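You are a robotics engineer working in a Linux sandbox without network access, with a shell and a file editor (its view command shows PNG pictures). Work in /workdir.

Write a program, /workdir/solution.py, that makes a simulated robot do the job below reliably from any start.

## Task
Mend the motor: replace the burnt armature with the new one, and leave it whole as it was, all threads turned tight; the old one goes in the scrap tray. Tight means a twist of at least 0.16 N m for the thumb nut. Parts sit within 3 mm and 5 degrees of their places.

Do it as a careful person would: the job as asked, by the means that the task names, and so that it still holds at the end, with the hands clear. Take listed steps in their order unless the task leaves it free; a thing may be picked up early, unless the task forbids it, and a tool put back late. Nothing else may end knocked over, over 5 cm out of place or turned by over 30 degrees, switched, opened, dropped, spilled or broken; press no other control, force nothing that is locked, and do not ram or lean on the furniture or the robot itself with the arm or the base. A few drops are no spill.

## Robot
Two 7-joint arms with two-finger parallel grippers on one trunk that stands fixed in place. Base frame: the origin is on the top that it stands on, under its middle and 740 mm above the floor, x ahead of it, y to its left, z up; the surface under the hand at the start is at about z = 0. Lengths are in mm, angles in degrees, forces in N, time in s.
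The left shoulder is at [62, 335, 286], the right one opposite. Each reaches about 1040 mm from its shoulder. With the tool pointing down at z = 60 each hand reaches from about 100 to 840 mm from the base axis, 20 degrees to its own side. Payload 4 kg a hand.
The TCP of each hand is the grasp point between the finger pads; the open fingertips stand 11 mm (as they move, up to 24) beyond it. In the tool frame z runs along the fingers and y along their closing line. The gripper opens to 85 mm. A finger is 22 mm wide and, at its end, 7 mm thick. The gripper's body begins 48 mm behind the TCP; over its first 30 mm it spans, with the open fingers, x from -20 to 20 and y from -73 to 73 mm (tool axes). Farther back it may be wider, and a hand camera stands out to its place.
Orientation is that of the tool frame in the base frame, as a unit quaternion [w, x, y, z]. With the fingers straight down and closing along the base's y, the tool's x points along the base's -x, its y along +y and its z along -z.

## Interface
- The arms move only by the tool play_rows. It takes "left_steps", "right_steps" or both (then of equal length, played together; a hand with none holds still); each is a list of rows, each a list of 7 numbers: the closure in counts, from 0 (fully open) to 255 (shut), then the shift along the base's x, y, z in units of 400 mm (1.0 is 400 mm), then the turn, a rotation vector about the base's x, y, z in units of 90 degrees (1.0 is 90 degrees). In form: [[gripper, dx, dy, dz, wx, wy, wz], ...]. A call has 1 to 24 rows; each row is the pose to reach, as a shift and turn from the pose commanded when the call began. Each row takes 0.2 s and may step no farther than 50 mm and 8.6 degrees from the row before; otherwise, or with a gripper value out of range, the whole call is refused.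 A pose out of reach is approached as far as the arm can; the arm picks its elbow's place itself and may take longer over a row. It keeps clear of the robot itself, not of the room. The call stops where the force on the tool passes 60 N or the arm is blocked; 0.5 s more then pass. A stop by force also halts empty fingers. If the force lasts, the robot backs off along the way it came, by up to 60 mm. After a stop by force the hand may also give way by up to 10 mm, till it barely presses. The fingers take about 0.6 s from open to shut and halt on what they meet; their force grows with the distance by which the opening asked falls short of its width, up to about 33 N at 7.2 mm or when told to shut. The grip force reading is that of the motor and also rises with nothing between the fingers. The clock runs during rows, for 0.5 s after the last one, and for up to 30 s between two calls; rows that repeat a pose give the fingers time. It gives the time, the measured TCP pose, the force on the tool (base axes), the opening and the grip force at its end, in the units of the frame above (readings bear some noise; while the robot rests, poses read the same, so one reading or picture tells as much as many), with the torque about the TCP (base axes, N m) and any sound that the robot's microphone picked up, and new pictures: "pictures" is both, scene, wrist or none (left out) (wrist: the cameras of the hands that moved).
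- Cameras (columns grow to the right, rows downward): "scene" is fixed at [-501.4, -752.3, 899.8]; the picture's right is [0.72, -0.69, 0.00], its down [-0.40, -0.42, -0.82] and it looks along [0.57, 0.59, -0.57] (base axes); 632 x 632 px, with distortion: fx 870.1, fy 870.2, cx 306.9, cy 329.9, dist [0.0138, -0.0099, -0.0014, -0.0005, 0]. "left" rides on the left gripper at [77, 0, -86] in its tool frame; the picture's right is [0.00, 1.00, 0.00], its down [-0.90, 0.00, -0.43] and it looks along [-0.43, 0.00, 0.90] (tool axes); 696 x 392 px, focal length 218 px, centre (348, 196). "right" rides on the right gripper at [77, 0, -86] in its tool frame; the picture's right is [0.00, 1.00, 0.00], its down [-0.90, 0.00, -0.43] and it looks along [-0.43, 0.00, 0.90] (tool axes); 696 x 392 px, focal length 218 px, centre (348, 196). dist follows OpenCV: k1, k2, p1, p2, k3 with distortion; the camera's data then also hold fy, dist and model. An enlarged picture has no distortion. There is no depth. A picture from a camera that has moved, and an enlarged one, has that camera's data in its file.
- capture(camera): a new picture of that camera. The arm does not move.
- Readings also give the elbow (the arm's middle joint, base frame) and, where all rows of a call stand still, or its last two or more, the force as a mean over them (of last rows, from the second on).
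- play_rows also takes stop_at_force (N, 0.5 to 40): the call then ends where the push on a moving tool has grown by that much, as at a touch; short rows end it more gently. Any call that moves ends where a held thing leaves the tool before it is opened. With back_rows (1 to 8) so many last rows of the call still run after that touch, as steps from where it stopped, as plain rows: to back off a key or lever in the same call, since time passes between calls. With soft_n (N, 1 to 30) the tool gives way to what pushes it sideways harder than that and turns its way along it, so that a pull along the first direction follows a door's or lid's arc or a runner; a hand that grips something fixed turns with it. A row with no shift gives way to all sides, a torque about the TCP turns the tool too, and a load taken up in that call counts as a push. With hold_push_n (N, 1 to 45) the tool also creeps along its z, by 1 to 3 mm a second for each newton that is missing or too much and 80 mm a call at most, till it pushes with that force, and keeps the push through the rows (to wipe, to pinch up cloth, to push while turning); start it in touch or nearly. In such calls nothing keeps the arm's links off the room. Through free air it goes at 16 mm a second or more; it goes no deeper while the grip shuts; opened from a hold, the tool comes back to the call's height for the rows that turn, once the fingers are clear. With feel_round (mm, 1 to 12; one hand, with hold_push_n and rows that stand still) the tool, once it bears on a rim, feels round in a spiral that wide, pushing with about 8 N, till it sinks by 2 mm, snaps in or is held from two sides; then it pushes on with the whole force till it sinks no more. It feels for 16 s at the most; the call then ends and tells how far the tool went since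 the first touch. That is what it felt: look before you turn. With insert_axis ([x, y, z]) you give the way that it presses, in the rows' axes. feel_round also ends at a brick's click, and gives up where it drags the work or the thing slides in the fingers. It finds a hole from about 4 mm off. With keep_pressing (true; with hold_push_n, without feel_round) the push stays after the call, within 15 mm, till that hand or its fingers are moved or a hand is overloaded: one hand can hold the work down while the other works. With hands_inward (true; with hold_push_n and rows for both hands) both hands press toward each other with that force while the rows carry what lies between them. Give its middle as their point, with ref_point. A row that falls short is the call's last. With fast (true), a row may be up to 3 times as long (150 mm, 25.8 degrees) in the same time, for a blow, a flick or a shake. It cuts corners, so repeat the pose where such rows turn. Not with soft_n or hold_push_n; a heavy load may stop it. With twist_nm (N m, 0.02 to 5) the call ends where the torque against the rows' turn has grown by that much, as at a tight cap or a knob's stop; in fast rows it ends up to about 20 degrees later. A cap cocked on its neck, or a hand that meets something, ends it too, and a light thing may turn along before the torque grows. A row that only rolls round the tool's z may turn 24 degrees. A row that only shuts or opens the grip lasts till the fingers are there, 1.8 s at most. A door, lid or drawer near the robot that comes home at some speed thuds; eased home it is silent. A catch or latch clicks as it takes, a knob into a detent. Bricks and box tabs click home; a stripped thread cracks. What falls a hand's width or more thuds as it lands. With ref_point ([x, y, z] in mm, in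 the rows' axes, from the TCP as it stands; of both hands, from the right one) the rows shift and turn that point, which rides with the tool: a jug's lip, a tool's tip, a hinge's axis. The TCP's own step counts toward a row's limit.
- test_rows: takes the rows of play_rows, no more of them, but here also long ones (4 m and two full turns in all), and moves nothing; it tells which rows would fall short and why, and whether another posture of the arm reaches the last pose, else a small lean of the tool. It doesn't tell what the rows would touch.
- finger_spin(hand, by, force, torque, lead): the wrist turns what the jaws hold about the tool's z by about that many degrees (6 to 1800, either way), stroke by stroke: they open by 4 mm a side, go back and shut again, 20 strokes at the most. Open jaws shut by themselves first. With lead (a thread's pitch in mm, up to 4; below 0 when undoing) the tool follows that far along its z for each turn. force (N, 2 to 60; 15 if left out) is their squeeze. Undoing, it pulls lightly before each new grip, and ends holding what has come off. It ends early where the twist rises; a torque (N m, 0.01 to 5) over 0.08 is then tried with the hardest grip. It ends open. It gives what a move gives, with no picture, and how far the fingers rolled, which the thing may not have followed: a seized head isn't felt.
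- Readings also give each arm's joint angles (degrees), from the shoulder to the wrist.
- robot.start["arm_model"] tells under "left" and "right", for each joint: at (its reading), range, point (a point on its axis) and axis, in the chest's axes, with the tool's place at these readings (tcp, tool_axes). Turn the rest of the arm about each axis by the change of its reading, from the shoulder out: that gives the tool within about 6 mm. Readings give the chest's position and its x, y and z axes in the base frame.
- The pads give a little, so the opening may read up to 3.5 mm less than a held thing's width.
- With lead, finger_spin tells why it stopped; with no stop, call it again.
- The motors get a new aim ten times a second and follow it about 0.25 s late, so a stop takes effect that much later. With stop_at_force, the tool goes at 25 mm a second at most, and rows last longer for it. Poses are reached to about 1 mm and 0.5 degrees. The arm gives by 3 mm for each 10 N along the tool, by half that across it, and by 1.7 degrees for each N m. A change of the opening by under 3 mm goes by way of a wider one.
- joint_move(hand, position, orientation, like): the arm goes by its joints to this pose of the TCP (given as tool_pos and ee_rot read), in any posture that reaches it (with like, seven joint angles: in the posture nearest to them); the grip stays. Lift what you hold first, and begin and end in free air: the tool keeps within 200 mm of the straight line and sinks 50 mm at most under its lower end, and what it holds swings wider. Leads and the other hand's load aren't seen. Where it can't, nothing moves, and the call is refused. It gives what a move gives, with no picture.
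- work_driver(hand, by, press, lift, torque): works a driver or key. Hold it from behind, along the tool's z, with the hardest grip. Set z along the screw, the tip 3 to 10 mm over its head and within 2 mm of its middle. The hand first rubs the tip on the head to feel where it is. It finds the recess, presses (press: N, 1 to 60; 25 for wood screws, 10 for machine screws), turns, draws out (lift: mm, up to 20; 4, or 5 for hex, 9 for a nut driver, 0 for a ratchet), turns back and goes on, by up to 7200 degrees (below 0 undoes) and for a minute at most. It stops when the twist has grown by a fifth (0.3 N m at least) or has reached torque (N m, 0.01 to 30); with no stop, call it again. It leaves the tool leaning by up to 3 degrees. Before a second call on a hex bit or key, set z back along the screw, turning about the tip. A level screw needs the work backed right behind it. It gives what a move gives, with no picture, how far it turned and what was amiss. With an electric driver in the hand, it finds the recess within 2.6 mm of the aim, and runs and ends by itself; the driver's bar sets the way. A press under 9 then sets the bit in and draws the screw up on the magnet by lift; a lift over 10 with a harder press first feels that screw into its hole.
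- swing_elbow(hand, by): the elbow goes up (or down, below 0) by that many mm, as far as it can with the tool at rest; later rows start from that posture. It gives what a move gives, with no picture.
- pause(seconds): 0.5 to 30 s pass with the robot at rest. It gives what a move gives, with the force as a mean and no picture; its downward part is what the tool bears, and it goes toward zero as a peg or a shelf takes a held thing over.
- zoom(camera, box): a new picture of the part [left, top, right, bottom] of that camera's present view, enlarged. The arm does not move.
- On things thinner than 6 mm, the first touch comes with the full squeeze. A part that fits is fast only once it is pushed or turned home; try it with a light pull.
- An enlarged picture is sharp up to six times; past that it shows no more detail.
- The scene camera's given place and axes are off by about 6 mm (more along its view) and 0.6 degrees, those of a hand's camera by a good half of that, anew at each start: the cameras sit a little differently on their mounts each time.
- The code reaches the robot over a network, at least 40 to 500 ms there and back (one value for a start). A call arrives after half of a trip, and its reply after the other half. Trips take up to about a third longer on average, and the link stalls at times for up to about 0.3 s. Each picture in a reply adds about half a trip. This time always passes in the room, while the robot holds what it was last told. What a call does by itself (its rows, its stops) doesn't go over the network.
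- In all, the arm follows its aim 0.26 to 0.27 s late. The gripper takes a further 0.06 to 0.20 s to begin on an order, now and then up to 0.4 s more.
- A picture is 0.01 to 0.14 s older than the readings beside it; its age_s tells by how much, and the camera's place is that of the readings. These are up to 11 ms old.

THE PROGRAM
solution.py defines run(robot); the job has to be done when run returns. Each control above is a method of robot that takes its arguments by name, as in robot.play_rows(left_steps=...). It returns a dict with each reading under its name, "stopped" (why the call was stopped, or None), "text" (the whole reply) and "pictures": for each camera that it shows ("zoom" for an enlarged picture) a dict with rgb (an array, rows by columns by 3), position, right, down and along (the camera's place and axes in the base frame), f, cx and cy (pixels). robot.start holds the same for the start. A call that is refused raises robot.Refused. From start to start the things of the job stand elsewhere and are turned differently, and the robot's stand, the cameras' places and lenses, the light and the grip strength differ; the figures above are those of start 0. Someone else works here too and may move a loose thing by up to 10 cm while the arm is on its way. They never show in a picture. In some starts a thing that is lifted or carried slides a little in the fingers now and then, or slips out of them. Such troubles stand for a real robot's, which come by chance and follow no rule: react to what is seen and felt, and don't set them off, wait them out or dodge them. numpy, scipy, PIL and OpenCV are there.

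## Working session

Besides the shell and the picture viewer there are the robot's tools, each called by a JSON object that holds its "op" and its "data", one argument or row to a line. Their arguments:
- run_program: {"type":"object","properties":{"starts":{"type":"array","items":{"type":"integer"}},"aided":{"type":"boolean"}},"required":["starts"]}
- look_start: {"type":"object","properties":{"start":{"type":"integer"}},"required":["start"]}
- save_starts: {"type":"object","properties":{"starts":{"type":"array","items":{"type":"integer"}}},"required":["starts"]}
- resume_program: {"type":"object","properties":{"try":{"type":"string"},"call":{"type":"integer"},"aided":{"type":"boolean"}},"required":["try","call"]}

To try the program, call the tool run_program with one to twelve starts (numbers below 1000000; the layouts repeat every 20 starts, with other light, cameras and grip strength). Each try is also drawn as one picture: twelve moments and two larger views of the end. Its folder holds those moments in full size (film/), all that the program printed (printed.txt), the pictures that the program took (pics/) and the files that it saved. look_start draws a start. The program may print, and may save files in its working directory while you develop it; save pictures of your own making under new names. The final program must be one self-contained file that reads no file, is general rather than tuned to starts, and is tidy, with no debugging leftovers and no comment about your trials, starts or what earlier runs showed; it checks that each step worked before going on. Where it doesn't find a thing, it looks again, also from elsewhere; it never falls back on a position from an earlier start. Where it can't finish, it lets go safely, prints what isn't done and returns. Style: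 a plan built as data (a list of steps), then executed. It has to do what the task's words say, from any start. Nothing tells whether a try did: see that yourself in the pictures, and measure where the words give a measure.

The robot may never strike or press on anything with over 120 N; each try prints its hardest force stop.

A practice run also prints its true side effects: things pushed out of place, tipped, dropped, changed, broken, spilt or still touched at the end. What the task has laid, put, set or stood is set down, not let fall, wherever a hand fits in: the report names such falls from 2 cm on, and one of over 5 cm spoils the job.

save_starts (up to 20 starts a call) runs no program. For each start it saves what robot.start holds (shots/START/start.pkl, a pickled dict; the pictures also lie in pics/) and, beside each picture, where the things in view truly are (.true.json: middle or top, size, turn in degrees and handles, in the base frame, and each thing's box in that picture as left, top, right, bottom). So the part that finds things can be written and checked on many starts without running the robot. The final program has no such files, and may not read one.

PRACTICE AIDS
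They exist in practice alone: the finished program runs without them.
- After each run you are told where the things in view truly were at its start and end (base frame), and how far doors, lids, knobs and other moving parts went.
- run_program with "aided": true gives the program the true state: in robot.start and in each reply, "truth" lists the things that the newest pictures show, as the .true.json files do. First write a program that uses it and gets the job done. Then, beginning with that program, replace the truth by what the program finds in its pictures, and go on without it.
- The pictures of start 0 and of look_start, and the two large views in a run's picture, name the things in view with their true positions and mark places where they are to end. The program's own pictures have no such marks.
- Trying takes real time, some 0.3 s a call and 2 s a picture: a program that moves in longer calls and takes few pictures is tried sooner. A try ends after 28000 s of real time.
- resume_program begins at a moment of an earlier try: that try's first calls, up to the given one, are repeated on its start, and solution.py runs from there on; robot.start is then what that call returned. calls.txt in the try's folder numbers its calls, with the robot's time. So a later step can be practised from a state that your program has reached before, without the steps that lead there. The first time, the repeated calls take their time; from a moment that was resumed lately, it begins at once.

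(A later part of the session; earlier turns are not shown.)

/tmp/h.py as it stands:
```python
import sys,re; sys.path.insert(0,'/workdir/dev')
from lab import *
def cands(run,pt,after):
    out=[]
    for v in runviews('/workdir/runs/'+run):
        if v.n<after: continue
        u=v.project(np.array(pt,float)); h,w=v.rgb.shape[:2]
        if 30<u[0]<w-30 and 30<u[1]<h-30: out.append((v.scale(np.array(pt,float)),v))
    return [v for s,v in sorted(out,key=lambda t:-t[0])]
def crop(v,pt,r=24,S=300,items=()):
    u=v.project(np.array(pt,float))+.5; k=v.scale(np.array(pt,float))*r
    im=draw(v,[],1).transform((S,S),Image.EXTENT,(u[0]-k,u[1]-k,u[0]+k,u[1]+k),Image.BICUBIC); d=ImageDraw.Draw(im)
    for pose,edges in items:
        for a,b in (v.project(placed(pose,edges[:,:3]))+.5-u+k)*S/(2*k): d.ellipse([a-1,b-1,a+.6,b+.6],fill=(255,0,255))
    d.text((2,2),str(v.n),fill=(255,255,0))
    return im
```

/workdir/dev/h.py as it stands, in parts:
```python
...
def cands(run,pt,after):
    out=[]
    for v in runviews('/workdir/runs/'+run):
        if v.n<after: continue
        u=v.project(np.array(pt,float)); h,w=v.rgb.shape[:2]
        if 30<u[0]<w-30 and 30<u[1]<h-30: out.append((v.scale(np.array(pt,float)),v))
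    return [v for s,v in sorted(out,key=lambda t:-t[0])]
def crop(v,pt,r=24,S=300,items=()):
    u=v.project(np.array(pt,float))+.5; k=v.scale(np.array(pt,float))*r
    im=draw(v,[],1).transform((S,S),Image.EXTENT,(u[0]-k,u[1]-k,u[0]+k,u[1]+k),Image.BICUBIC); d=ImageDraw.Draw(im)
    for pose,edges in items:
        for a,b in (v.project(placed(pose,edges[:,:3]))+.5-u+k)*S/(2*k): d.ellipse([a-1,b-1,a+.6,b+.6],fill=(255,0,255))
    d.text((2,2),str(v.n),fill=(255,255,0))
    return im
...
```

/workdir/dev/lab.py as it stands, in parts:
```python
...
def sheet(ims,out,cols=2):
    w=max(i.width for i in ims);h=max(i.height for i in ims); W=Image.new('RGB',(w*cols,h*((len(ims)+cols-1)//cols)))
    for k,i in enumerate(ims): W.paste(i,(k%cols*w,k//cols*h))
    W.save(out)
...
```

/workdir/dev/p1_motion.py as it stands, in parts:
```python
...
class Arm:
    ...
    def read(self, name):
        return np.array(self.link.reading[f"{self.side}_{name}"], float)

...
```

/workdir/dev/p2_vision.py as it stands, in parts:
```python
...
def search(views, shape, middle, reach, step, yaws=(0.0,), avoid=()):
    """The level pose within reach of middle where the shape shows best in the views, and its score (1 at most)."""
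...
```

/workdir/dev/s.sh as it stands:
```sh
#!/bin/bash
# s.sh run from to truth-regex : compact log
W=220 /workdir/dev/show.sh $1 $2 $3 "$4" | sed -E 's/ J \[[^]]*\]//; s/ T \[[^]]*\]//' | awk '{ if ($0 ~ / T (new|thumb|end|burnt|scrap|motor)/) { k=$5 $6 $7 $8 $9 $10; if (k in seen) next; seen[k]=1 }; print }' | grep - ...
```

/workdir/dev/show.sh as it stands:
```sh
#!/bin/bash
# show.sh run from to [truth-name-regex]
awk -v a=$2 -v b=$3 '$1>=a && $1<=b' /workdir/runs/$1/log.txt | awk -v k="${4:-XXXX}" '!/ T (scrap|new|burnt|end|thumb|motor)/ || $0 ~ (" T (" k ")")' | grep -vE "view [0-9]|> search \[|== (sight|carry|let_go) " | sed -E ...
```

{"op": "run_program", "data": {
  "starts": [116,117,118,119,120,121,122,123],
  "aided": true
}}

```text
start 116: the program ran to its end; ended at 1063 s after 428 calls; force stops 0; side effects: none; picture: runs/048_start116/film.png
truly, at the start (base frame, mm): new armature middle [102.0, -130.0, 59.0], turned 29.0 degrees; end bracket middle [200.0, -60.0, 129.0], turned -90.0 degrees; thumb nut middle [200.0, -24.0, 139.0], turned -90.0 degrees; thumb nut middle [200.0, -96.0, 139.0], turned -90.0 degrees; burnt armature middle [200.0, -60.0, 75.0], turned -90.0 degrees; scrap tray top [151.0, 119.0, 4.0], turned -113.0 degrees; motor leaflet middle [537.0, -111.0, 133.0], turned -79.0 degrees; drill motor middle [350.0, 305.0, 53.0], turned 90.0 degrees; planet carrier middle [270.0, 265.0, 28.0], turned 140.0 degrees
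truly, at the end (base frame, mm): new armature middle [200.0, -60.0, 75.0], turned 29.0 degrees; end bracket middle [200.0, -60.0, 129.0], turned -90.0 degrees; thumb nut middle [200.0, -24.0, 139.0], turned 9.0 degrees; thumb nut middle [200.0, -96.0, 139.0], turned 137.0 degrees; burnt armature middle [161.0, 113.0, 21.0], turned -114.0 degrees; scrap tray top [151.0, 119.0, 4.0], turned -113.0 degrees; gearbox leaflet middle [549.0, 480.0, 133.0], turned -90.0 degrees; drill motor middle [350.0, 305.0, 53.0], turned 90.0 degrees; thrust washer middle [270.0, 345.0, 27.0], turned 90.0 degrees; motor leaflet middle [537.0, -111.0, 133.0], turned -79.0 degrees; planet carrier middle [270.0, 265.0, 28.0], turned 140.0 degrees; wooden parts board middle [270.0, 305.0, 28.0], turned -90.0 degrees; output spindle middle [190.0, 345.0, 43.0], turned 90.0 degrees
SLIP ('burnt armature', np.True_) [200.0, -60.0, 150.0] [((200, -60, 75), 0)]
put the burnt armature in the tray: the burnt armature has slipped out of the fingers
SLIP ('end bracket', np.False_) [310.0, 41.0, 141.0] [((312, 41, 7), 0)]
put the end bracket on: the end bracket has slipped out of the fingers
SLIP ('first nut', np.False_) [336.0, -125.0, 121.0] [((335, -125, 7), 0), ((350, -196, 7), 0)]
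set the first nut on its stud: the first nut has slipped out of the fingers
The motor is mended.

start 117: the program ran to its end; ended at 843 s after 354 calls; force stops 0; side effects: none; picture: runs/048_start117/film.png
truly, at the start (base frame, mm): new armature middle [121.0, -12.0, 59.0], turned 2.0 degrees; end bracket middle [200.0, 40.0, 129.0], turned -90.0 degrees; thumb nut middle [200.0, 76.0, 139.0], turned -90.0 degrees; thumb nut middle [200.0, 4.0, 139.0], turned -90.0 degrees; burnt armature middle [200.0, 40.0, 75.0], turned -90.0 degrees; scrap tray top [189.0, 229.0, 4.0], turned -95.0 degrees; motor leaflet middle [507.0, 70.0, 133.0], turned -74.0 degrees; drill motor middle [350.0, 405.0, 53.0], turned 90.0 degrees; wooden armature block middle [210.0, -115.0, 14.0], turned -90.0 degrees; planet carrier middle [270.0, 365.0, 28.0], turned 140.0 degrees; thrust washer middle [270.0, 445.0, 27.0], turned 90.0 degrees; gearbox leaflet middle [549.0, 580.0, 133.0], turned -90.0 degrees; wooden parts board middle [270.0, 405.0, 28.0], turned -90.0 degrees; output spindle middle [190.0, 445.0, 43.0], turned 90.0 degrees; planet carrier middle [190.0, 365.0, 28.0], turned 115.0 degrees; scrap tray middle [189.0, 229.0, 14.0], turned -95.0 degrees
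truly, at the end (base frame, mm): new armature middle [73.0, 56.0, 17.0], turned 34.0 degrees; end bracket middle [321.0, -49.0, 7.0], turned -118.0 degrees; thumb nut middle [344.0, -141.0, 7.0], turned -26.0 degrees; thumb nut middle [291.0, -140.0, 7.0], turned 175.0 degrees; burnt armature middle [197.0, 216.0, 21.0], turned 88.0 degrees; scrap tray top [189.0, 229.0, 4.0], turned -95.0 degrees; drill motor middle [350.0, 405.0, 53.0], turned 90.0 degrees; gearbox leaflet middle [549.0, 580.0, 133.0], turned -90.0 degrees; planet carrier middle [270.0, 365.0, 28.0], turned 140.0 degrees; thrust washer middle [270.0, 445.0, 27.0], turned 90.0 degrees; wooden parts board middle [270.0, 405.0, 28.0], turned -90.0 degrees; output spindle middle [190.0, 445.0, 43.0], turned 90.0 degrees; planet carrier middle [190.0, 365.0, 28.0], turned 115.0 degrees; motor leaflet middle [507.0, 70.0, 133.0], turned -74.0 degrees
SLIP ('first nut', np.True_) [200.0, 4.0, 190.0] [((200, 4, 145), 0), ((200, 76, 139), 0)]
unscrew the first nut: the first nut has slipped out of the fingers
SLIP ('end bracket', np.True_) [211.0, 29.0, 187.0] [((200, 40, 129), 0)]
lay the end bracket aside: the end bracket has slipped out of the fingers
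put the new armature in: what the right hand held has slipped out
put the new armature in: the right arm fell short of its aim
put the new armature in: the right arm fell short of its aim
put the new armature in: the right arm fell short of its aim
put the new armature in: the right arm fell short of its aim
put the new armature in: the right arm fell short of its aim
put the new armature in: the right arm fell short of its aim
put the new armature in: the right arm fell short of its aim
put the new armature in: the right arm fell short of its aim
put the new armature in: the right arm fell short of its aim
put the new armature in: the right arm fell short of its aim
put the new armature in: the right arm fell short of its aim
Not done: put the new armature in; put the end bracket on; set the first nut on its stud; tighten the first nut; set the second nut on its stud; tighten the second nut; take the hands away

start 118: the program ran to its end; ended at 693 s after 289 calls; force stops 11, the hardest at 87 N; side effects: mr block was pushed out of place; picture: runs/048_start118/film.png
truly, at the start (base frame, mm): new armature middle [291.0, -125.0, 59.0], turned -44.0 degrees; end bracket middle [200.0, -60.0, 129.0], turned -90.0 degrees; thumb nut middle [200.0, -24.0, 139.0], turned -90.0 degrees; thumb nut middle [200.0, -96.0, 139.0], turned -90.0 degrees; burnt armature middle [200.0, -60.0, 75.0], turned -90.0 degrees; scrap tray top [208.0, 78.0, 4.0], turned -86.0 degrees; motor leaflet middle [469.0, -36.0, 133.0], turned -86.0 degrees; drill motor middle [350.0, 305.0, 53.0], turned 90.0 degrees; wooden armature block middle [210.0, -215.0, 14.0], turned -90.0 degrees; planet carrier middle [270.0, 265.0, 28.0], turned 140.0 degrees;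 scrap tray middle [208.0, 78.0, 14.0], turned -86.0 degrees
truly, at the end (base frame, mm): new armature middle [200.0, -60.0, 75.0], turned -103.0 degrees; end bracket middle [201.0, -59.0, 129.0], turned -90.0 degrees; thumb nut middle [268.0, 1.0, 7.0], turned 89.0 degrees; thumb nut middle [207.0, -117.0, 14.0], turned -33.0 degrees; burnt armature middle [201.0, 81.0, 21.0], turned 81.0 degrees; scrap tray top [207.0, 78.0, 4.0], turned -87.0 degrees; gearbox leaflet middle [549.0, 480.0, 133.0], turned -90.0 degrees; drill motor middle [350.0, 305.0, 53.0], turned 90.0 degrees; thrust washer middle [270.0, 345.0, 27.0], turned 90.0 degrees; motor leaflet middle [320.0, -171.0, 133.0], turned -140.0 degrees; planet carrier middle [270.0, 265.0, 28.0], turned 140.0 degrees; wooden parts board middle [270.0, 305.0, 28.0], turned -90.0 degrees; output spindle middle [190.0, 345.0, 43.0], turned 90.0 degrees
SLIP ('first nut', np.True_) [211.0, -87.0, 190.0] [((200, -24, 139), 0), ((364, -88, 7), 0)]
lay the first nut aside: the first nut has slipped out of the fingers
SLIP ('burnt armature', np.True_) [200.0, -60.0, 161.0] [((200, -60, 75), 0)]
put the burnt armature in the tray: the burnt armature has slipped out of the fingers
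set the first nut on its stud: the hand met something at the first nut
set the first nut on its stud: the left hand met something on its way
set the first nut on its stud: the left hand met something on its way
set the first nut on its stud: the left hand met something on its way
set the first nut on its stud: the left hand met something on its way
set the first nut on its stud: the left hand met something on its way
set the first nut on its stud: the left hand met something on its way
set the first nut on its stud: the left hand met something on its way
set the first nut on its stud: the left hand met something on its way
set the first nut on its stud: the left hand met something on its way
set the first nut on its stud: the left hand met something on its way
set the first nut on its stud: the left hand met something on its way
let go safely: what the left hand held has slipped out
Not done: set the first nut on its stud; tighten the first nut; set the second nut on its stud; tighten the second nut; take the hands away

start 119: the program ran to its end; ended at 675 s after 297 calls; force stops 0; side effects: mr armature is still touched; picture: runs/048_start119/film.png
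truly, at the start (base frame, mm): new armature middle [141.0, -110.0, 59.0], turned -23.0 degrees; end bracket middle [200.0, 40.0, 129.0], turned -90.0 degrees; thumb nut middle [200.0, 76.0, 139.0], turned -90.0 degrees; thumb nut middle [200.0, 4.0, 139.0], turned -90.0 degrees; burnt armature middle [200.0, 40.0, 75.0], turned -90.0 degrees; scrap tray top [317.0, 101.0, 4.0], turned 162.0 degrees; drill motor middle [350.0, 405.0, 53.0], turned 90.0 degrees; motor leaflet middle [525.0, 76.0, 133.0], turned -95.0 degrees; planet carrier middle [270.0, 365.0, 28.0], turned 140.0 degrees; gearbox leaflet middle [549.0, 580.0, 133.0], turned -90.0 degrees; thrust washer middle [270.0, 445.0, 27.0], turned 90.0 degrees; wooden parts board middle [270.0, 405.0, 28.0], turned -90.0 degrees; wooden armature block middle [210.0, -115.0, 14.0], turned -90.0 degrees; planet carrier middle [190.0, 365.0, 28.0], turned 115.0 degrees; output spindle middle [190.0, 445.0, 43.0], turned 90.0 degrees; scrap tray middle [317.0, 101.0, 14.0], turned 162.0 degrees
truly, at the end (base frame, mm): new armature middle [181.0, -71.0, 177.0], turned -35.0 degrees; end bracket middle [200.0, 190.0, 7.0], turned -105.0 degrees; thumb nut middle [289.0, -120.0, 7.0], turned 178.0 degrees; thumb nut middle [305.0, -64.0, 7.0], turned 2.0 degrees; burnt armature middle [316.0, 89.0, 21.0], turned -4.0 degrees; scrap tray top [317.0, 101.0, 4.0], turned 162.0 degrees; wooden armature block middle [224.0, -128.0, 13.0], turned -93.0 degrees; scrap tray middle [317.0, 101.0, 14.0], turned 162.0 degrees; motor leaflet middle [525.0, 76.0, 133.0], turned -95.0 degrees
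SLIP ('second nut', np.True_) [200.0, 77.0, 173.0] [((200, 76, 145), 0), ((305, -64, 7), 0)]
SLIP ('end bracket', np.True_) [201.0, 40.0, 162.0] [((200, 40, 129), 0)]
lay the end bracket aside: the end bracket has slipped out of the fingers
SLIP ('burnt armature', np.True_) [200.0, 40.0, 195.0] [((200, 40, 75), 0)]
put the burnt armature in the tray: the burnt armature has slipped out of the fingers
SLIP ('new armature', np.False_) [146.0, -97.0, 274.0] [((181, -70, 17), 90)]
put the new armature in: the new armature has slipped out of the fingers
put the new armature in: the place for the new armature is out of reach
put the new armature in: the place for the new armature is out of reach
put the new armature in: the place for the new armature is out of reach
put the new armature in: the place for the new armature is out of reach
put the new armature in: the place for the new armature is out of reach
put the new armature in: the place for the new armature is out of reach
put the new armature in: the place for the new armature is out of reach
put the new armature in: the place for the new armature is out of reach
put the new armature in: the place for the new armature is out of reach
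put the new armature in: the place for the new armature is out of reach
put the new armature in: the place for the new armature is out of reach
let go safely: the place for the new armature is out of reach
let go safely: the place for the new armature is out of reach
let go safely: the place for the new armature is out of reach
let go safely: the place for the new armature is out of reach
let go safely: the place for the new armature is out of reach
let go safely: the place for the new armature is out of reach
let go safely: the place for the new armature is out of reach
let go safely: the place for the new armature is out of reach
let go safely: the place for the new armature is out of reach
let go safely: the place for the new armature is out of reach
let go safely: the place for the new armature is out of reach
let go safely: the place for the new armature is out of reach
Not done: put the new armature in; put the end bracket on; set the first nut on its stud; tighten the first nut; set the second nut on its stud; tighten the second nut; take the hands away

start 120: the program ran to its end; ended at 748 s after 319 calls; force stops 0; side effects: none; picture: runs/048_start120/film.png
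truly, at the start (base frame, mm): new armature middle [124.0, -171.0, 59.0], turned 141.0 degrees; end bracket middle [200.0, -60.0, 129.0], turned -90.0 degrees; thumb nut middle [200.0, -24.0, 139.0], turned -90.0 degrees; thumb nut middle [200.0, -96.0, 139.0], turned -90.0 degrees; burnt armature middle [200.0, -60.0, 75.0], turned -90.0 degrees; scrap tray top [188.0, 103.0, 4.0], turned 69.0 degrees; motor leaflet middle [511.0, -104.0, 133.0], turned -88.0 degrees; drill motor middle [350.0, 305.0, 53.0], turned 90.0 degrees; planet carrier middle [270.0, 265.0, 28.0], turned 140.0 degrees; scrap tray middle [188.0, 103.0, 14.0], turned 69.0 degrees; wooden armature block middle [210.0, -215.0, 14.0], turned -90.0 degrees; planet carrier middle [190.0, 265.0, 28.0], turned 115.0 degrees; wooden parts board middle [270.0, 305.0, 28.0], turned -90.0 degrees; thrust washer middle [270.0, 345.0, 27.0], turned 90.0 degrees; output spindle middle [190.0, 345.0, 43.0], turned 90.0 degrees
truly, at the end (base frame, mm): new armature middle [313.0, -309.0, 17.0], turned 19.0 degrees; end bracket middle [321.0, -134.0, 7.0], turned -113.0 degrees; thumb nut middle [330.0, 136.0, 7.0], turned 121.0 degrees; thumb nut middle [309.0, 41.0, 7.0], turned 113.0 degrees; burnt armature middle [181.0, 98.0, 21.0], turned 68.0 degrees; scrap tray top [188.0, 103.0, 4.0], turned 69.0 degrees; gearbox leaflet middle [549.0, 480.0, 133.0], turned -90.0 degrees; drill motor middle [350.0, 305.0, 53.0], turned 90.0 degrees; thrust washer middle [270.0, 345.0, 27.0], turned 90.0 degrees; motor leaflet middle [511.0, -104.0, 133.0], turned -88.0 degrees; planet carrier middle [270.0, 265.0, 28.0], turned 140.0 degrees; wooden parts board middle [270.0, 305.0, 28.0], turned -90.0 degrees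; ring gear middle [335.0, 605.0, 22.0], turned 90.0 degrees; output spindle middle [190.0, 345.0, 43.0], turned 90.0 degrees
SLIP ('first nut', np.True_) [200.0, -96.0, 171.0] [((200, -96, 145), 0), ((200, -24, 139), 0)]
unscrew the first nut: the first nut has slipped out of the fingers
SLIP ('new armature', np.False_) [124.0, -171.0, 251.0] [((112, -94, 17), 90)]
put the new armature in: the new armature has slipped out of the fingers
put the new armature in: the fingers closed to 0 mm on the new armature
put the new armature in: the new armature is out of reach
put the new armature in: the new armature is out of reach
put the new armature in: the new armature is out of reach
put the new armature in: the new armature is out of reach
put the new armature in: the new armature is out of reach
put the new armature in: the new armature is out of reach
put the new armature in: the new armature is out of reach
put the new armature in: the new armature is out of reach
put the new armature in: the new armature is out of reach
put the new armature in: the new armature is out of reach
Not done: put the new armature in; put the end bracket on; set the first nut on its stud; tighten the first nut; set the second nut on its stud; tighten the second nut; take the hands away

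start 121: the program ran to its end; ended at 1247 s after 501 calls; force stops 0; side effects: none; picture: runs/048_start121/film.png
truly, at the start (base frame, mm): new armature middle [227.0, -288.0, 59.0], turned -142.0 degrees; end bracket middle [200.0, -60.0, 129.0], turned -90.0 degrees; thumb nut middle [200.0, -24.0, 139.0], turned -90.0 degrees; thumb nut middle [200.0, -96.0, 139.0], turned -90.0 degrees; burnt armature middle [200.0, -60.0, 75.0], turned -90.0 degrees; scrap tray top [212.0, 68.0, 4.0], turned -77.0 degrees; motor leaflet middle [522.0, -180.0, 133.0], turned -87.0 degrees; drill motor middle [350.0, 305.0, 53.0], turned 90.0 degrees
truly, at the end (base frame, mm): new armature middle [200.0, -60.0, 75.0], turned -158.0 degrees; end bracket middle [200.0, -60.0, 129.0], turned -90.0 degrees; thumb nut middle [200.0, -24.0, 139.0], turned -122.0 degrees; thumb nut middle [200.0, -96.0, 139.0], turned 131.0 degrees; burnt armature middle [221.0, 69.0, 21.0], turned -78.0 degrees; scrap tray top [212.0, 68.0, 4.0], turned -77.0 degrees; gearbox leaflet middle [549.0, 480.0, 133.0], turned -90.0 degrees; drill motor middle [350.0, 305.0, 53.0], turned 90.0 degrees; motor leaflet middle [522.0, -180.0, 133.0], turned -87.0 degrees; thrust washer middle [270.0, 345.0, 27.0], turned 90.0 degrees; planet carrier middle [270.0, 265.0, 28.0], turned 140.0 degrees; wooden parts board middle [270.0, 305.0, 28.0], turned -90.0 degrees; ring gear middle [335.0, 605.0, 22.0], turned 90.0 degrees; output spindle middle [190.0, 345.0, 43.0], turned 90.0 degrees
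SLIP ('second nut', np.True_) [201.0, -23.0, 190.0] [((200, -24, 145), 0), ((349, 60, 7), 0)]
lay the second nut aside: the second nut has slipped out of the fingers
SLIP ('burnt armature', np.True_) [199.0, -59.0, 188.0] [((200, -60, 75), 0)]
put the burnt armature in the tray: the burnt armature has slipped out of the fingers
SLIP ('end bracket', np.False_) [311.0, -124.0, 187.0] [((308, -119, 7), 0)]
put the end bracket on: the end bracket has slipped out of the fingers
SLIP ('first nut', np.False_) [349.0, 60.0, 167.0] [((335, 125, 7), 0), ((344, 61, 7), 0)]
set the first nut on its stud: the first nut has slipped out of the fingers
SLIP ('second nut', np.False_) [326.0, 117.0, 190.0] [((200, -96, 139), 0), ((322, 115, 7), 0)]
set the second nut on its stud: the second nut has slipped out of the fingers
The motor is mended.

start 122: the program ran to its end; ended at 3757 s after 1774 calls; force stops 0; side effects: none; picture: runs/048_start122/film.png
truly, at the start (base frame, mm): new armature middle [190.0, -197.0, 59.0], turned 88.0 degrees; end bracket middle [200.0, 40.0, 129.0], turned -90.0 degrees; thumb nut middle [200.0, 76.0, 139.0], turned -90.0 degrees; thumb nut middle [200.0, 4.0, 139.0], turned -90.0 degrees; burnt armature middle [200.0, 40.0, 75.0], turned -90.0 degrees; scrap tray top [286.0, 190.0, 4.0], turned -104.0 degrees; motor leaflet middle [534.0, 35.0, 133.0], turned -98.0 degrees; wooden armature block middle [210.0, -115.0, 14.0], turned -90.0 degrees; scrap tray middle [286.0, 190.0, 14.0], turned -104.0 degrees; drill motor middle [350.0, 405.0, 53.0], turned 90.0 degrees; planet carrier middle [270.0, 365.0, 28.0], turned 140.0 degrees; planet carrier middle [190.0, 365.0, 28.0], turned 115.0 degrees
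truly, at the end (base frame, mm): new armature middle [200.0, 40.0, 75.0], turned 73.0 degrees; end bracket middle [199.0, 41.0, 129.0], turned -90.0 degrees; thumb nut middle [305.0, -139.0, 7.0], turned -81.0 degrees; thumb nut middle [422.0, -18.0, 10.0], turned 53.0 degrees; burnt armature middle [282.0, 183.0, 21.0], turned 89.0 degrees; scrap tray top [286.0, 190.0, 4.0], turned -104.0 degrees; drill motor middle [350.0, 405.0, 53.0], turned 90.0 degrees; gearbox leaflet middle [548.0, 580.0, 133.0], turned -90.0 degrees; planet carrier middle [270.0, 365.0, 28.0], turned 140.0 degrees; thrust washer middle [270.0, 445.0, 27.0], turned 90.0 degrees; wooden parts board middle [270.0, 405.0, 28.0], turned -90.0 degrees; output spindle middle [190.0, 445.0, 43.0], turned 90.0 degrees; planet carrier middle [190.0, 365.0, 28.0], turned 115.0 degrees
SLIP ('end bracket', np.True_) [200.0, 40.0, 187.0] [((200, 41, 129), 0)]
lay the end bracket aside: the end bracket has slipped out of the fingers
SLIP ('burnt armature', np.True_) [201.0, 40.0, 172.0] [((200, 40, 75), 0)]
put the burnt armature in the tray: the burnt armature has slipped out of the fingers
SLIP ('first nut', np.False_) [237.0, 30.0, 190.0] [((305, -139, 7), 0), ((422, -18, 10), 45)]
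set the first nut on its stud: the first nut has slipped out of the fingers
set the first nut on its stud: the first nut is not to be seen
set the first nut on its stud: the first nut is not to be seen
set the first nut on its stud: the first nut is not to be seen
set the first nut on its stud: the first nut is not to be seen
set the first nut on its stud: the first nut is not to be seen
set the first nut on its stud: the first nut is not to be seen
set the first nut on its stud: the first nut is not to be seen
set the first nut on its stud: the first nut is not to be seen
set the first nut on its stud: the first nut is not to be seen
set the first nut on its stud: the first nut is not to be seen
set the first nut on its stud: the first nut is not to be seen
Not done: set the first nut on its stud; tighten the first nut; set the second nut on its stud; tighten the second nut; take the hands away

start 123: the program ran to its end; ended at 1222 s after 509 calls; force stops 0; side effects: mr nut2 is still touched; picture: runs/048_start123/film.png
truly, at the start (base frame, mm): new armature middle [115.0, -124.0, 59.0], turned -126.0 degrees; end bracket middle [200.0, 40.0, 129.0], turned -90.0 degrees; thumb nut middle [200.0, 76.0, 139.0], turned -90.0 degrees; thumb nut middle [200.0, 4.0, 139.0], turned -90.0 degrees; burnt armature middle [200.0, 40.0, 75.0], turned -90.0 degrees; scrap tray top [223.0, 179.0, 4.0], turned -82.0 degrees; motor leaflet middle [528.0, -16.0, 133.0], turned -90.0 degrees; drill motor middle [350.0, 405.0, 53.0], turned 90.0 degrees; scrap tray middle [223.0, 179.0, 14.0], turned -82.0 degrees; planet carrier middle [270.0, 365.0, 28.0], turned 140.0 degrees; planet carrier middle [190.0, 365.0, 28.0], turned 115.0 degrees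; wooden armature block middle [210.0, -115.0, 14.0], turned -90.0 degrees
truly, at the end (base frame, mm): new armature middle [200.0, 40.0, 75.0], turned -126.0 degrees; end bracket middle [200.0, 40.0, 129.0], turned -90.0 degrees; thumb nut middle [335.0, 96.0, 7.0], turned -80.0 degrees; thumb nut middle [328.0, -175.0, 173.0], turned -92.0 degrees; burnt armature middle [232.0, 179.0, 21.0], turned 98.0 degrees; scrap tray top [223.0, 179.0, 4.0], turned -82.0 degrees; wooden armature block middle [210.0, -115.0, 14.0], turned -90.0 degrees; motor leaflet middle [528.0, -16.0, 133.0], turned -90.0 degrees; scrap tray middle [223.0, 179.0, 14.0], turned -82.0 degrees
SLIP ('first nut', np.True_) [200.0, 4.0, 173.0] [((200, 4, 145), 0), ((200, 76, 139), 0)]
SLIP ('second nut', np.True_) [202.0, 76.0, 190.0] [((200, 76, 145), 0), ((291, -140, 7), 0)]
lay the second nut aside: the second nut has slipped out of the fingers
SLIP ('end bracket', np.True_) [200.0, 40.0, 164.0] [((200, 40, 129), 0)]
lay the end bracket aside: the end bracket has slipped out of the fingers
SLIP ('end bracket', np.False_) [320.0, -49.0, 164.0] [((316, -52, 7), 0)]
put the end bracket on: the end bracket has slipped out of the fingers
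set the first nut on its stud: what the right hand held has slipped out
SLIP ('first nut', np.False_) [296.0, -120.0, 188.0] [((295, -114, 7), 180), ((335, 96, 7), 0)]
set the first nut on its stud: the first nut has slipped out of the fingers
set the first nut on its stud: the right arm fell short of its aim
set the first nut on its stud: the right arm fell short of its aim
set the first nut on its stud: what the right hand held has slipped out
set the first nut on its stud: the place for the first nut is out of reach
set the first nut on its stud: the place for the first nut is out of reach
set the first nut on its stud: the place for the first nut is out of reach
set the first nut on its stud: the place for the first nut is out of reach
set the first nut on its stud: the place for the first nut is out of reach
set the first nut on its stud: the place for the first nut is out of reach
set the first nut on its stud: the place for the first nut is out of reach
let go safely: the place for the first nut is out of reach
let go safely: the place for the first nut is out of reach
let go safely: the place for the first nut is out of reach
let go safely: the place for the first nut is out of reach
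let go safely: the place for the first nut is out of reach
let go safely: the place for the first nut is out of reach
let go safely: the place for the first nut is out of reach
let go safely: the place for the first nut is out of reach
let go safely: the place for the first nut is out of reach
let go safely: the place for the first nut is out of reach
let go safely: the place for the first nut is out of reach
let go safely: the place for the first nut is out of reach
Not done: set the first nut on its stud; tighten the first nut; set the second nut on its stud; tighten the second nut; take the hands away
```

```bash
cd /workdir; n=$(grep -m1 "STEP set the first" runs/048_start118/log.txt | awk '{print $1}'); dev/s.sh 048_start118 $n $((n+22)) "thumb|motor leaf" | grep -v "refine\|askew\|agree\|> search\|best_grip" | cut -c1-200; grep "found first" runs/048_start118/log.txt
```

```text
 256 636.6 T thumb nut [300, 0, 7] 120.0 0
 256 636.6 T thumb nut [364, -88, 7] 31.0 0
 256 636.6 T motor leaflet [469, -36, 133] -86.0 0
 256 636.6 #### STEP set the first nut on its stud
 256 636.6 == seat ['first nut']
 256 636.6 == unscrew ['first nut']
 257 639.8 r 11 [364.7, -87.4, 190] F [0.1, -0.6, -0.5] gap 39.8 0.0 
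 259 640.9 r 1 [363.8, -86.6, 189.9] F [0.4, 0.6, -0.3] gap 39.8 0.0 
 259 640.9 == descend ['right', 'first nut', '']
 260 646.3 r 24 6.0 [363.6, -86, 93.1] F [0.8, -0.5, 0.8] gap 39.8 0.1 
 261 649.4 r 12 6.0 [363.3, -86.2, 46.5] F [-0.4, 1, 0.4] gap 39.8 0.1 
 262 649.4 == descend ['right', 'first nut', '']
 263 650.9 r 5 6.0 [362.6, -85.7, 43.6] F [-1.4, 0.3, 1.4] gap 39.8 0.2 stopped in row 3 (right hand): the force on the tool changed by as much as was
 263 650.9 !! descend Setback('the hand met something at the first nut')
 263 650.9 == recover []
 264 654.5 r 15 [364.2, -86.9, 191.5] F [-0.3, 0.5, -0.7] gap 39.8 0.0 
 264 654.5 == seat ['first nut']
 264 654.5 == unscrew ['first nut']
 265 655.7 r 2 [363.6, -86, 260.5] F [0, 0, 0.6] gap 39.8 0.0 
 266 657.1 r 4 [363.5, -84.9, 381.8] F [0, -0.1, 0] gap 39.8 0.1 
 267 662.3 joint r 0 [464.1, -401.7, 380.2] F [-1, 0.1, 0.5] gap 39.8 0.1 
 268 668.2 l 24 [426.6, -14.8, 242.2] F [7.7, 9.7, 39.8] gap 45.2 29.1 
 268 668.2 T thumb nut [278, -2, 7] 93.0 0
 268 668.2 T thumb nut [256, -107, 7] -57.0 0
 268 668.2 T motor leaflet [361, -132, 133] -102.0 0
 269 669.5 l 7 [401.4, -63, 236.9] F [1.5, -12, 17.8] gap 49.0 27.6 stopped in row 3 (left hand): the force on the tool passed its limit at 65 N (the 
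 269 669.5 T thumb nut [268, 1, 7] 89.0 0
 269 669.5 T thumb nut [216, -121, 11] -22.0 157
 269 669.5 T motor leaflet [314, -164, 133] -114.0 0
 269 669.5 !! approach Setback('the left hand met something on its way')
 269 669.5 == recover []
 269 669.5 == seat ['first nut']
 269 669.5 == unscrew ['first nut']
 270 671.4 l 4 [411.3, -59.5, 241.5] F [-0.8, -0.9, 5.4] gap 44.5 16.4 stopped in row 4 (left hand): the force on the tool passed its limit at 73 N (t
 270 671.4 T thumb nut [216, -117, 11] -19.0 156
 270 671.4 T motor leaflet [319, -147, 135] -120.0 1
 270 671.4 !! approach Setback('the left hand met something on its way')
 270 671.4 == recover []
 270 671.4 == seat ['first nut']
 270 671.4 == unscrew ['first nut']
 271 672.7 l 3 [402.6, -78.1, 245] F [-0.7, -0.7, 4.7] gap 44.5 9.5 stopped in row 3 (left hand): the force on the tool passed its limit at 81 N (the 
 271 672.7 T thumb nut [214, -117, 12] -20.0 155
 271 672.7 T motor leaflet [305, -158, 138] -126.0 4
 271 672.7 !! approach Setback('the left hand met something on its way')
 271 672.7 == recover []
 271 672.7 == seat ['first nut']
 271 672.7 == unscrew ['first nut']
 272 674.1 l 3 [402.5, -81, 243.8] F [0.7, -0.7, 3.5] gap 45.6 12.3 stopped in row 3 (left hand): the force on the tool passed its limit at 82 N (the 
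 272 674.1 T thumb nut [214, -117, 12] -21.0 154
 272 674.1 T motor leaflet [306, -156, 139] -128.0 4
 272 674.1 !! approach Setback('the left hand met something on its way')
 272 674.1 == recover []
 272 674.1 == seat ['first nut']
 272 674.1 == unscrew ['first nut']
 273 675.5 l 3 [402.2, -83.5, 243.9] F [-0.7, -1.6, 4.3] gap 45.6 13.3 stopped in row 3 (left hand): the force on the tool passed its limit at 80 N (t
 273 675.5 T thumb nut [212, -117, 12] -23.0 159
 273 675.5 T motor leaflet [306, -154, 140] -130.0 5
 273 675.5 !! approach Setback('the left hand met something on its way')
 273 675.5 == recover []
 273 675.5 == seat ['first nut']
 273 675.5 == unscrew ['first nut']
 274 676.9 l 3 [401.4, -84.6, 245.3] F [-0.6, 0.1, 4.8] gap 43.7 9.7 stopped in row 3 (left hand): the force on the tool passed its limit at 71 N (the
 274 676.9 T thumb nut [211, -117, 13] -26.0 159
 274 676.9 T motor leaflet [304, -152, 142] -132.0 6
 274 676.9 !! approach Setback('the left hand met something on its way')
 274 676.9 == recover []
 274 676.9 == seat ['first nut']
 274 676.9 == unscrew ['first nut']
 275 678.3 l 3 [399.8, -85.3, 246.6] F [-1.2, -1.8, 7] gap 43.1 19.1 stopped in row 3 (left hand): the force on the tool passed its limit at 71 N (the
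 275 678.3 T thumb nut [210, -117, 13] -28.0 160
 275 678.3 T motor leaflet [303, -150, 143] -134.0 7
 275 678.3 !! approach Setback('the left hand met something on its way')
 275 678.3 == recover []
 275 678.3 == seat ['first nut']
 275 678.3 == unscrew ['first nut']
 276 679.7 l 3 [400.3, -86.4, 246.5] F [-1.4, -1, 5.1] gap 42.9 11.0 stopped in row 3 (left hand): the force on the tool passed its limit at 70 N (the
 276 679.7 T thumb nut [210, -117, 13] -29.0 160
 276 679.7 T motor leaflet [304, -149, 143] -135.0 7
 276 679.7 !! approach Setback('the left hand met something on its way')
 276 679.7 == recover []
 276 679.7 == seat ['first nut']
 276 679.7 == unscrew ['first nut']
 277 681.1 l 3 [400, -88.6, 245] F [-0.4, -1.5, 3.1] gap 43.4 5.3 stopped in row 3 (left hand): the force on the tool passed its limit at 81 N (the re
 277 681.1 T thumb nut [209, -117, 14] -30.0 161
 277 681.1 T motor leaflet [304, -147, 145] -137.0 8
 277 681.1 !! approach Setback('the left hand met something on its way')
 277 681.1 == recover []
 277 681.1 == seat ['first nut']
 277 681.1 == unscrew ['first nut']
 278 682.6 l 3 [394.9, -90.3, 245.2] F [-1.1, -0.7, 3.6] gap 43.3 8.3 stopped in row 3 (left hand): the force on the tool passed its limit at 81 N (th
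 278 682.6 T thumb nut [207, -117, 14] -33.0 162
 278 682.6 T motor leaflet [299, -149, 146] -138.0 9
 278 682.6 !! approach Setback('the left hand met something on its way')
 278 682.6 == recover []
 278 682.6 == seat ['first nut']
 278 682.6 == unscrew ['first nut']
  89  289.4    found first nut NUT [364.9, -88.4, 0.0, 0.0, 0.0, 0.0]
```

View /workdir/runs/048_start118/film.png

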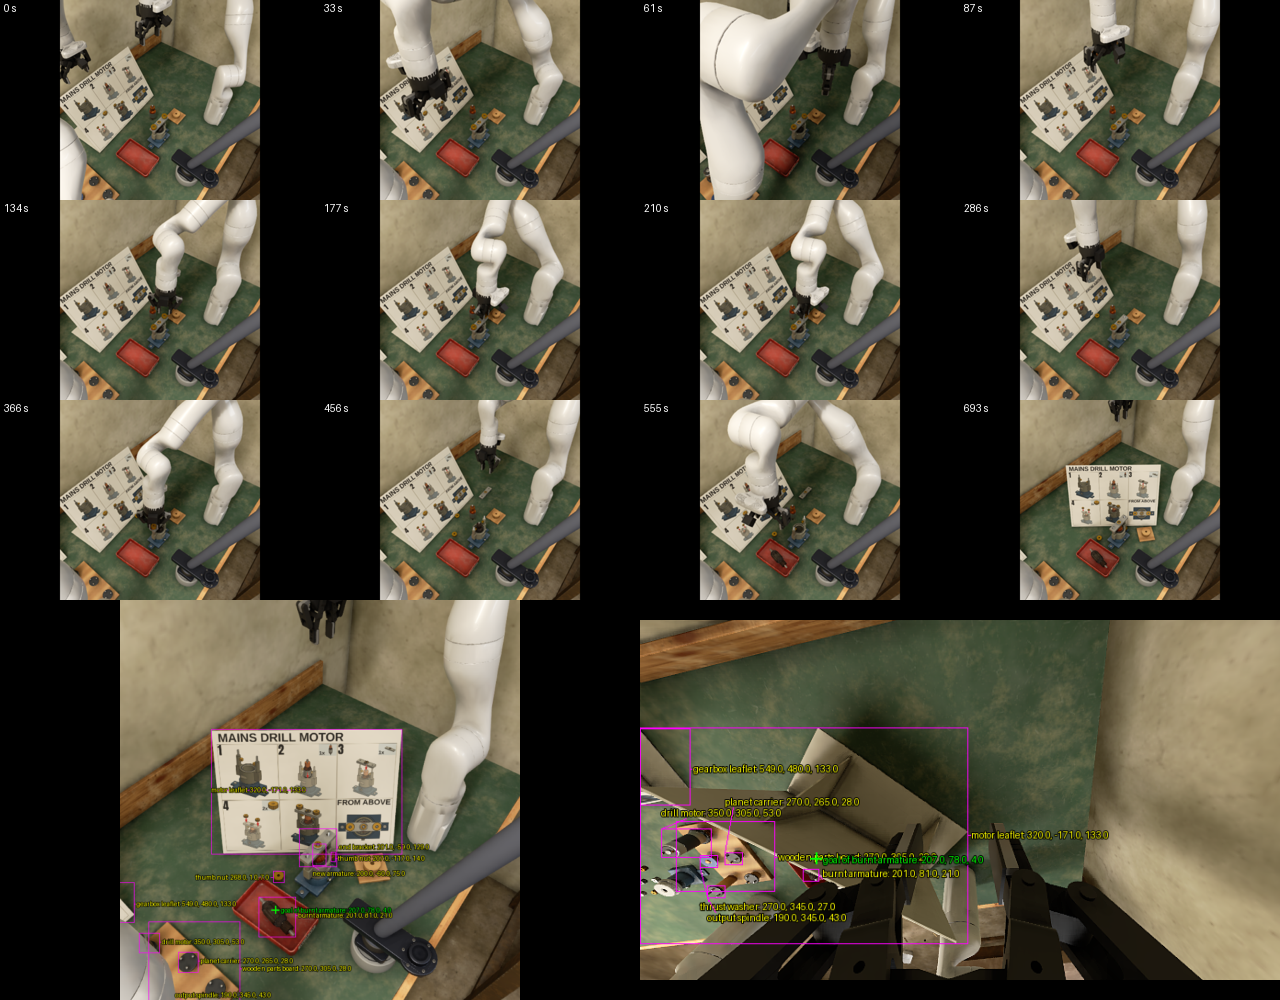

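```bash
cd /workdir; n=$(grep -m1 "fell short" runs/048_start117/log.txt | awk '{print $1}'); C=330 dev/s.sh 048_start117 $((n-4)) $((n+1)) "new arm" | grep -v "refine\|askew\|agree\|> search"; grep -m2 -A0 "out of reach, app" runs/048_start117/log.txt | cut -c100-500;  grep "found new" runs/048_start117/log.txt; echo; n=$(grep -m1 "closed to 0" runs/048_start120/log.txt | awk '{print $1}');  dev/s.sh 048_start120 $((n-16)) $((n+1)) "new arm" | grep -v "askew\|agree\|> search"; grep "found new" runs/048_start120/log.txt; echo; n=$(grep -m1 "fell short" runs/048_start123/log.txt | awk '{print $1}');  dev/s.sh 048_start123 $((n-6)) $((n+1)) "thumb" | grep -v "askew\|agree\|> search"; grep -m2 "out of reach, app" runs/048_start123/log.txt | cut -c100-500
```

```text
 260 666.3 r 1 [77.2, 50.6, 189.8] F [-0.8, 0.7, 0.4] gap 50.2 0.1 
 260 666.3 T new armature [73, 56, 17] 34.0 90
 260 666.3 == descend ['right', 'new armature', '']
 261 671.8 r 24 6.0 [77.5, 50.1, 95.3] F [0.6, -0.1, 1.1] gap 50.2 0.1 
 262 673.9 r 7 6.0 [77.3, 50.9, 67.9] F [0.1, -0.2, 0.4] gap 50.2 0.1 
 263 673.9 == descend ['right', 'new armature', '']
 264 675.9 r 10 6.0 [77.7, 50.7, 55.5] F [-0.8, 0, -0.8] gap 50.2 0.0 ["right hand out of reach, approached as far as the arm can: row 5 (row 5: the arm would meet th
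 264 675.9 !! descend Setback('the right arm fell short of its aim')
 264 675.9 == recover []
 265 679.4 r 14 [78.6, 50.5, 189.5] F [-0.2, -0.4, 0.9] gap 50.2 0.1 
 265 679.4 == seat ['new armature']
 265 679.4 == roll_over ['new armature']
 265 679.4 == best_grip ['new armature', '']
 265 679.4 == best_grip ['new armature']
 265 679.4 == best_grip ['new armature', '']
-0.01, 0.0] gap 50.2 0.0 J [55.0, 44.0, -48.0, 117.0, 49.0, 42.0, -10.0]  ["right hand out of reach, approached as far as the arm can: row 5 (row 5: the arm would meet the robot's body; short by 6.0 mm and 0.0 degrees)"]

03, -0.01] gap 50.2 0.1 J [55.0, 43.0, -48.0, 117.0, 48.0, 42.0, -9.0]  ["right hand out of reach, approached as far as the arm can: row 3 (row 3: the arm would meet the robot's body; short by 4.0 mm and 0.0 degrees)"]
  47  126.9    found new armature ARMATURE [121.0, -11.6, 0.0, 0.0, 0.0, 0.0]
 189  521.4    found new armature ARMATURE [120.9, -11.8, 0.0, 0.0, 0.0, 0.0]
 257  661.8    found new armature LYING [77.9, 50.4, 0.0, -55.8, 0.0, 0.0]

 276 652.8 r 1 [350.6, -24.2, 31.3] F [-1.1, 0.6, 0.6] gap 34.4 40.6 
 276 652.8 T new armature [351, -17, 17] 174.0 90
 276 652.8 == lift ['right', 'new armature', '']
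 277 654.9 r 7 [350.3, -23.8, 191.9] F [0.4, -0.3, -3.1] gap 34.4 41.2 
 277 654.9 T new armature [351, -17, 178] 174.0 90
 277 654.9 == lay_aside ['new armature']
 277 654.9 == roomy_heading ['right', 'new armature', '', '', '']
 278 660.4 r 24 [325.2, -291.2, 194] F [-0.3, -0.7, -3.3] gap 34.4 40.8 
 278 660.4 T new armature [329, -297, 180] 28.0 90
 279 661.7 r 4 [316.8, -303.8, 192.8] F [-0.2, -0.1, -3.1] gap 34.4 41.1 
 279 661.7 T new armature [319, -311, 178] 18.0 90
 281 663.2 r 4 [345.7, -389.3, 192.8] F [-1, 0.3, -2.9] gap 34.4 40.4 
 281 663.2 T new armature [348, -396, 178] 18.0 90
 281 663.2 == set_down ['new armature', '']
 282 665.0 r 6 [345.5, -391, 51.3] F [0.5, -0.1, -2.5] gap 34.4 40.5 
 282 665.0 T new armature [348, -398, 37] 18.0 90
 283 668.8 r 19 3.0 [344.3, -390, 31.5] F [0, 0.9, -2.6] gap 34.4 40.7 stopped in row 16 (right hand): the force on the tool changed by as much as was
 283 668.8 T new armature [347, -397, 17] 18.0 90
 284 670.3 r 1 [344.1, -389.9, 31.5] F [-0.1, 1.1, -0.5] gap 46.5 0.1 
 284 670.3 T new armature [346, -397, 17] 18.0 90
 285 672.5 r 7 [344.3, -390.4, 188.5] F [-0.3, 0.5, -0.2] gap 46.5 0.0 
 285 672.5 == best_grip ['new armature', '']
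 286 674.0 r 2 [343.9, -390.3, 188.7] F [-0.3, -0.6, 0.2] gap 50.9 0.0 
 288 674.9 r 1 [343.7, -390.4, 189.7] F [0.4, -0.3, 0.8] gap 50.9 0.1 
 289 676.9 r 7 [346, -397.2, 190.5] F [0.4, 0.3, -0.4] gap 50.9 0.2 
 289 676.9 == descend ['right', 'new armature', '']
 290 682.3 r 24 6.0 [345, -397.5, 94.9] F [-0.6, -0.3, 0.7] gap 50.9 0.2 
 291 686.3 r 17 6.0 [345.2, -398, 28] F [-0.5, -0.9, 0.7] gap 50.9 0.1 
 291 686.3 T new armature [313, -309, 17] 19.0 90
 291 686.3 == shut_on ['right', 'new armature']
 292 687.5 r 1 [345.3, -398.1, 27.7] F [0.6, -0.4, 0.8] gap 0.3 30.5 
 292 687.5 !! shut_on Setback('the fingers closed to 0 mm on the new armature')
 292 687.5 == recover []
 293 688.6 r 1 [345.3, -398.1, 27.7] F [0.7, -0.4, -0.7] gap 34.9 0.1 
  47  121.3    found new armature ARMATURE [124.8, -170.8, 0.0, 0.0, 0.0, 0.0]
 157  436.3    found new armature ARMATURE [124.5, -170.6, 0.0, 0.0, 0.0, 0.0]
 237  586.5    found new armature LYING [114.3, -101.2, 0.0, -79.8, 0.0, 0.0]
 311  742.0    found new armature LYING [312.0, -301.9, 0.0, 109.0, 0.0, 0.0]

 410 1038.2 r 1 [339.7, -399.8, 27.8] F [0.7, 0, 0.7] gap 39.6 0.0 
 410 1038.2 T thumb nut [335, 96, 7] -80.0 0
 410 1038.2 T thumb nut [339, -401, 7] 125.0 0
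 411 1039.3 r 1 [339.8, -400, 29] F [0.2, -0.2, 0.2] gap 39.6 0.0 
 412 1040.4 r 1 [339.8, -400.8, 28.9] F [0.7, -0.5, 1] gap 39.6 0.0 
 413 1041.8 r 1 [339.7, -400.7, 28.8] F [0, 0.6, 0.1] gap 27.4 0.0 
 413 1041.8 == shut_on ['right', 'first nut']
 414 1043.1 r 1 [339.8, -400.7, 28.7] F [0.3, -0.4, -0.2] gap 23.1 33.7 
 414 1043.1 == lift ['right', 'first nut', '']
 415 1045.3 r 7 [339.2, -401.5, 191.3] F [-0.3, -0.2, 0.1] gap 23.1 33.8 
 415 1045.3 T thumb nut [339, -402, 170] 125.0 0
 416 1049.4 r 17 [271.3, -49, 190.6] F [-0.3, -0.9, -0.8] gap 23.1 33.5 ['right hand out of reach, approached as far as the arm can: row 14 (row 14: j
 416 1049.4 T thumb nut [271, -49, 169] -170.0 0
 416 1049.4 !! carry Setback('the right arm fell short of its aim')
 416 1049.4 == recover []
 416 1049.4 == seat ['first nut']
 416 1049.4 == lay_aside ['first nut']
 416 1049.4 == unscrew ['first nut']
 416 1049.4 == roomy_heading ['right', 'first nut', '', '', '']
 417 1051.7 r 7 [305.3, -220.8, 190] F [-0.4, -0.4, -1.4] gap 23.1 33.7 
 417 1051.7 T thumb nut [305, -221, 165] -131.0 0
23.1 33.5 J [175.0, -39.0, 95.0, 116.0, 43.0, 67.0, -45.0]  ['right hand out of reach, approached as far as the arm can: row 14 (row 14: joint 1 at its end (1 is at the shoulder); short by 38.0 mm and 6.0 degrees)']
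33.9 J [176.0, -40.0, 92.0, 118.0, 44.0, 68.0, -26.0]  ['right hand out of reach, approached as far as the arm can: row 5 (row 5: joint 1 at its end (1 is at the shoulder); short by 6.0 mm and 1.0 degrees)']
```

```bash
cd /workdir; grep "> agree" runs/048_start122/log.txt | tr -d '[],' | awk '$6>400 && $6<445 && $7>-45 && $7<10' | head -12; grep "> search" runs/048_start122/log.txt | tr -d '[],' | awk '$5>400 && $5<445 && $6>-45 && $6<10' | head; cat > /tmp/b.py <<'EOF'
exec(open('/workdir/dev/h.py').read())
vs=cands('048_start122',(422,-18,10),270)
print([(v.n) for v in vs[:12]])
ims=[crop(v,(422,-18,10),40,300) for v in vs[:4]+vs[40:200:40]]
sheet(ims,'/tmp/o.png',4)
import glob
for r in sorted(glob.glob('/workdir/runs/04[238]_*')):
    L=open(r+'/log.txt').read().split('\n'); out=[]; last=None
    for l in L:
        m=re.search(r' r \d+ .*J \[([^]]*)\]',l)
        if m: last=eval(m[1])
        if '== approach' in l or '== come_to_nut' in l: out.append(int(last[2]))
    print(r[-12:],out)
EOF
python3 /tmp/b.py
```

```text
 317  718.1    > agree NUT 422.0 -16.6 0.0 90.0 0.0 0.0 0.37
 317  718.1    > agree NUT_FLIPPED 417.6 -18.3 0.0 90.0 0.0 0.0 0.22
 317  718.1    > agree NUT_ON_RIM 425.6 -20.8 0.0 -18.6 0.0 0.0 0.31
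 317  718.1    > agree NUT 421.3 -17.8 6.7 83.8 8.2 -0.1 0.45
 317  718.1    > agree NUT_FLIPPED 428.6 -15.7 23.4 83.0 -2.2 -26.0 0.29
 322  726.2    > agree NUT 421.0 -16.5 0.0 90.0 0.0 0.0 0.34
 322  726.2    > agree NUT_FLIPPED 418.0 -17.2 0.0 90.0 0.0 0.0 0.26
 322  726.2    > agree NUT_ON_RIM 427.0 -15.9 0.0 6.5 0.0 0.0 0.44
 322  726.2    > agree NUT 421.1 -17.4 5.5 96.0 5.8 2.3 0.41
 322  726.2    > agree NUT_FLIPPED 427.8 -15.6 19.1 89.9 0.1 -23.0 0.28
 339  755.7    > agree NUT 421.7 -17.4 0.0 30.0 0.0 0.0 0.4
 339  755.7    > agree NUT_FLIPPED 418.1 -17.7 0.0 30.0 0.0 0.0 0.23
 313  694.3    > search 419.0 -16.5 0.0 89.98 0.0 0.0 0.7
 313  694.3    > search 420.5 -15.0 0.0 89.98 0.0 0.0 0.41
 313  694.3    > search 423.5 -13.5 0.0 29.98 0.0 0.0 0.31
 356  784.2    > search 419.0 -15.0 0.0 89.98 0.0 0.0 0.59
 356  784.2    > search 420.5 -13.5 0.0 89.98 0.0 0.0 0.42
 356  784.2    > search 420.5 -16.5 0.0 179.98 0.0 0.0 0.36
 445  968.0    > search 419.0 -16.5 0.0 89.98 0.0 0.0 0.73
 445  968.0    > search 419.0 -18.0 0.0 89.98 0.0 0.0 0.43
 445  968.0    > search 419.0 -18.0 0.0 185.98 0.0 0.0 0.33
 489 1059.3    > search 419.0 -15.0 0.0 89.98 0.0 0.0 0.59
[1240, 1155, 847, 778, 622, 1244, 1689, 977, 1647, 902, 852, 894]
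042_start100 [-49, -70, -73, -32, -53, -1, -37, -30, -32, -20]
042_start101 [-24, -75, -54, -32, -54, -2, -38, -31, -27, -16]
042_start102 [-37, -55, -22, -33, -55, -1, -38, -31, -38, -34]
042_start104 [-51, -48, -60, -32, -52, -2, -38, 0, -32, -34, -32, -31, -40, -24]
042_start105 [-38, -57, -60, -33, -54, -3, -36, -31, -38, -26]
043_start110 [-30, -92, -88, -91, -87, -103, -32, -69, -52]
043_start111 [-52, -72, -72, -88, -32, -53, -33, -33, -27, -27, -23]
043_start112 [-33, -29, -64, -72, -94, -32, -52, -39, -38, -30, -27, -27, -32, -43, -42]
043_start113 [-49, -50, -79, -32, -64, -63, -45, -44, -43, 1, 38, 18, 16, 46, -31, -38, -46]
043_start114 [-54, -76, -47, -59, -33, -58, -58, -22, -33, -54, -30, -3, -6]
043_start115 [-35, -55, -48, -38, -33, -65, -57, -52, -17, -17, -31, -41, -50, -18, -32, 6, 8, 9, 9, 10, 10, 11]
048_start116 [-52, -59, -78, -33, -68, -53, 0, -33, -36, -25, -31, -28, -25]
048_start117 [-60, -67, -43, -68, -87, -32, -58, -68, -63, -63, -63, -63, -63, -63, -63, -62, -63, -62]
048_start118 [-32, -46, -77, -33, -68, -76, -77, -78, -87, 0, 0, 0, 0, 0, 0, 0, 0, 0, 0]
048_start119 [-48, -53, -46, -77, -32, -65, -57, -40]
048_start120 [-51, -100, -134, -146, -32, -78, -51, 0, 16]
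048_start121 [-25, -76, -75, -54, -32, -69, -53, -2, -37, -45, -39, -38, -31, -56, -56]
048_start122 [-39, -53, -30, -70, -32, -64, -56, -1, -38]
048_start123 [-51, -40, -81, -71, -86, -33, -56, 0, -29, -35, -36, -27, 7, 43, 125, 76, 78, -27]
```

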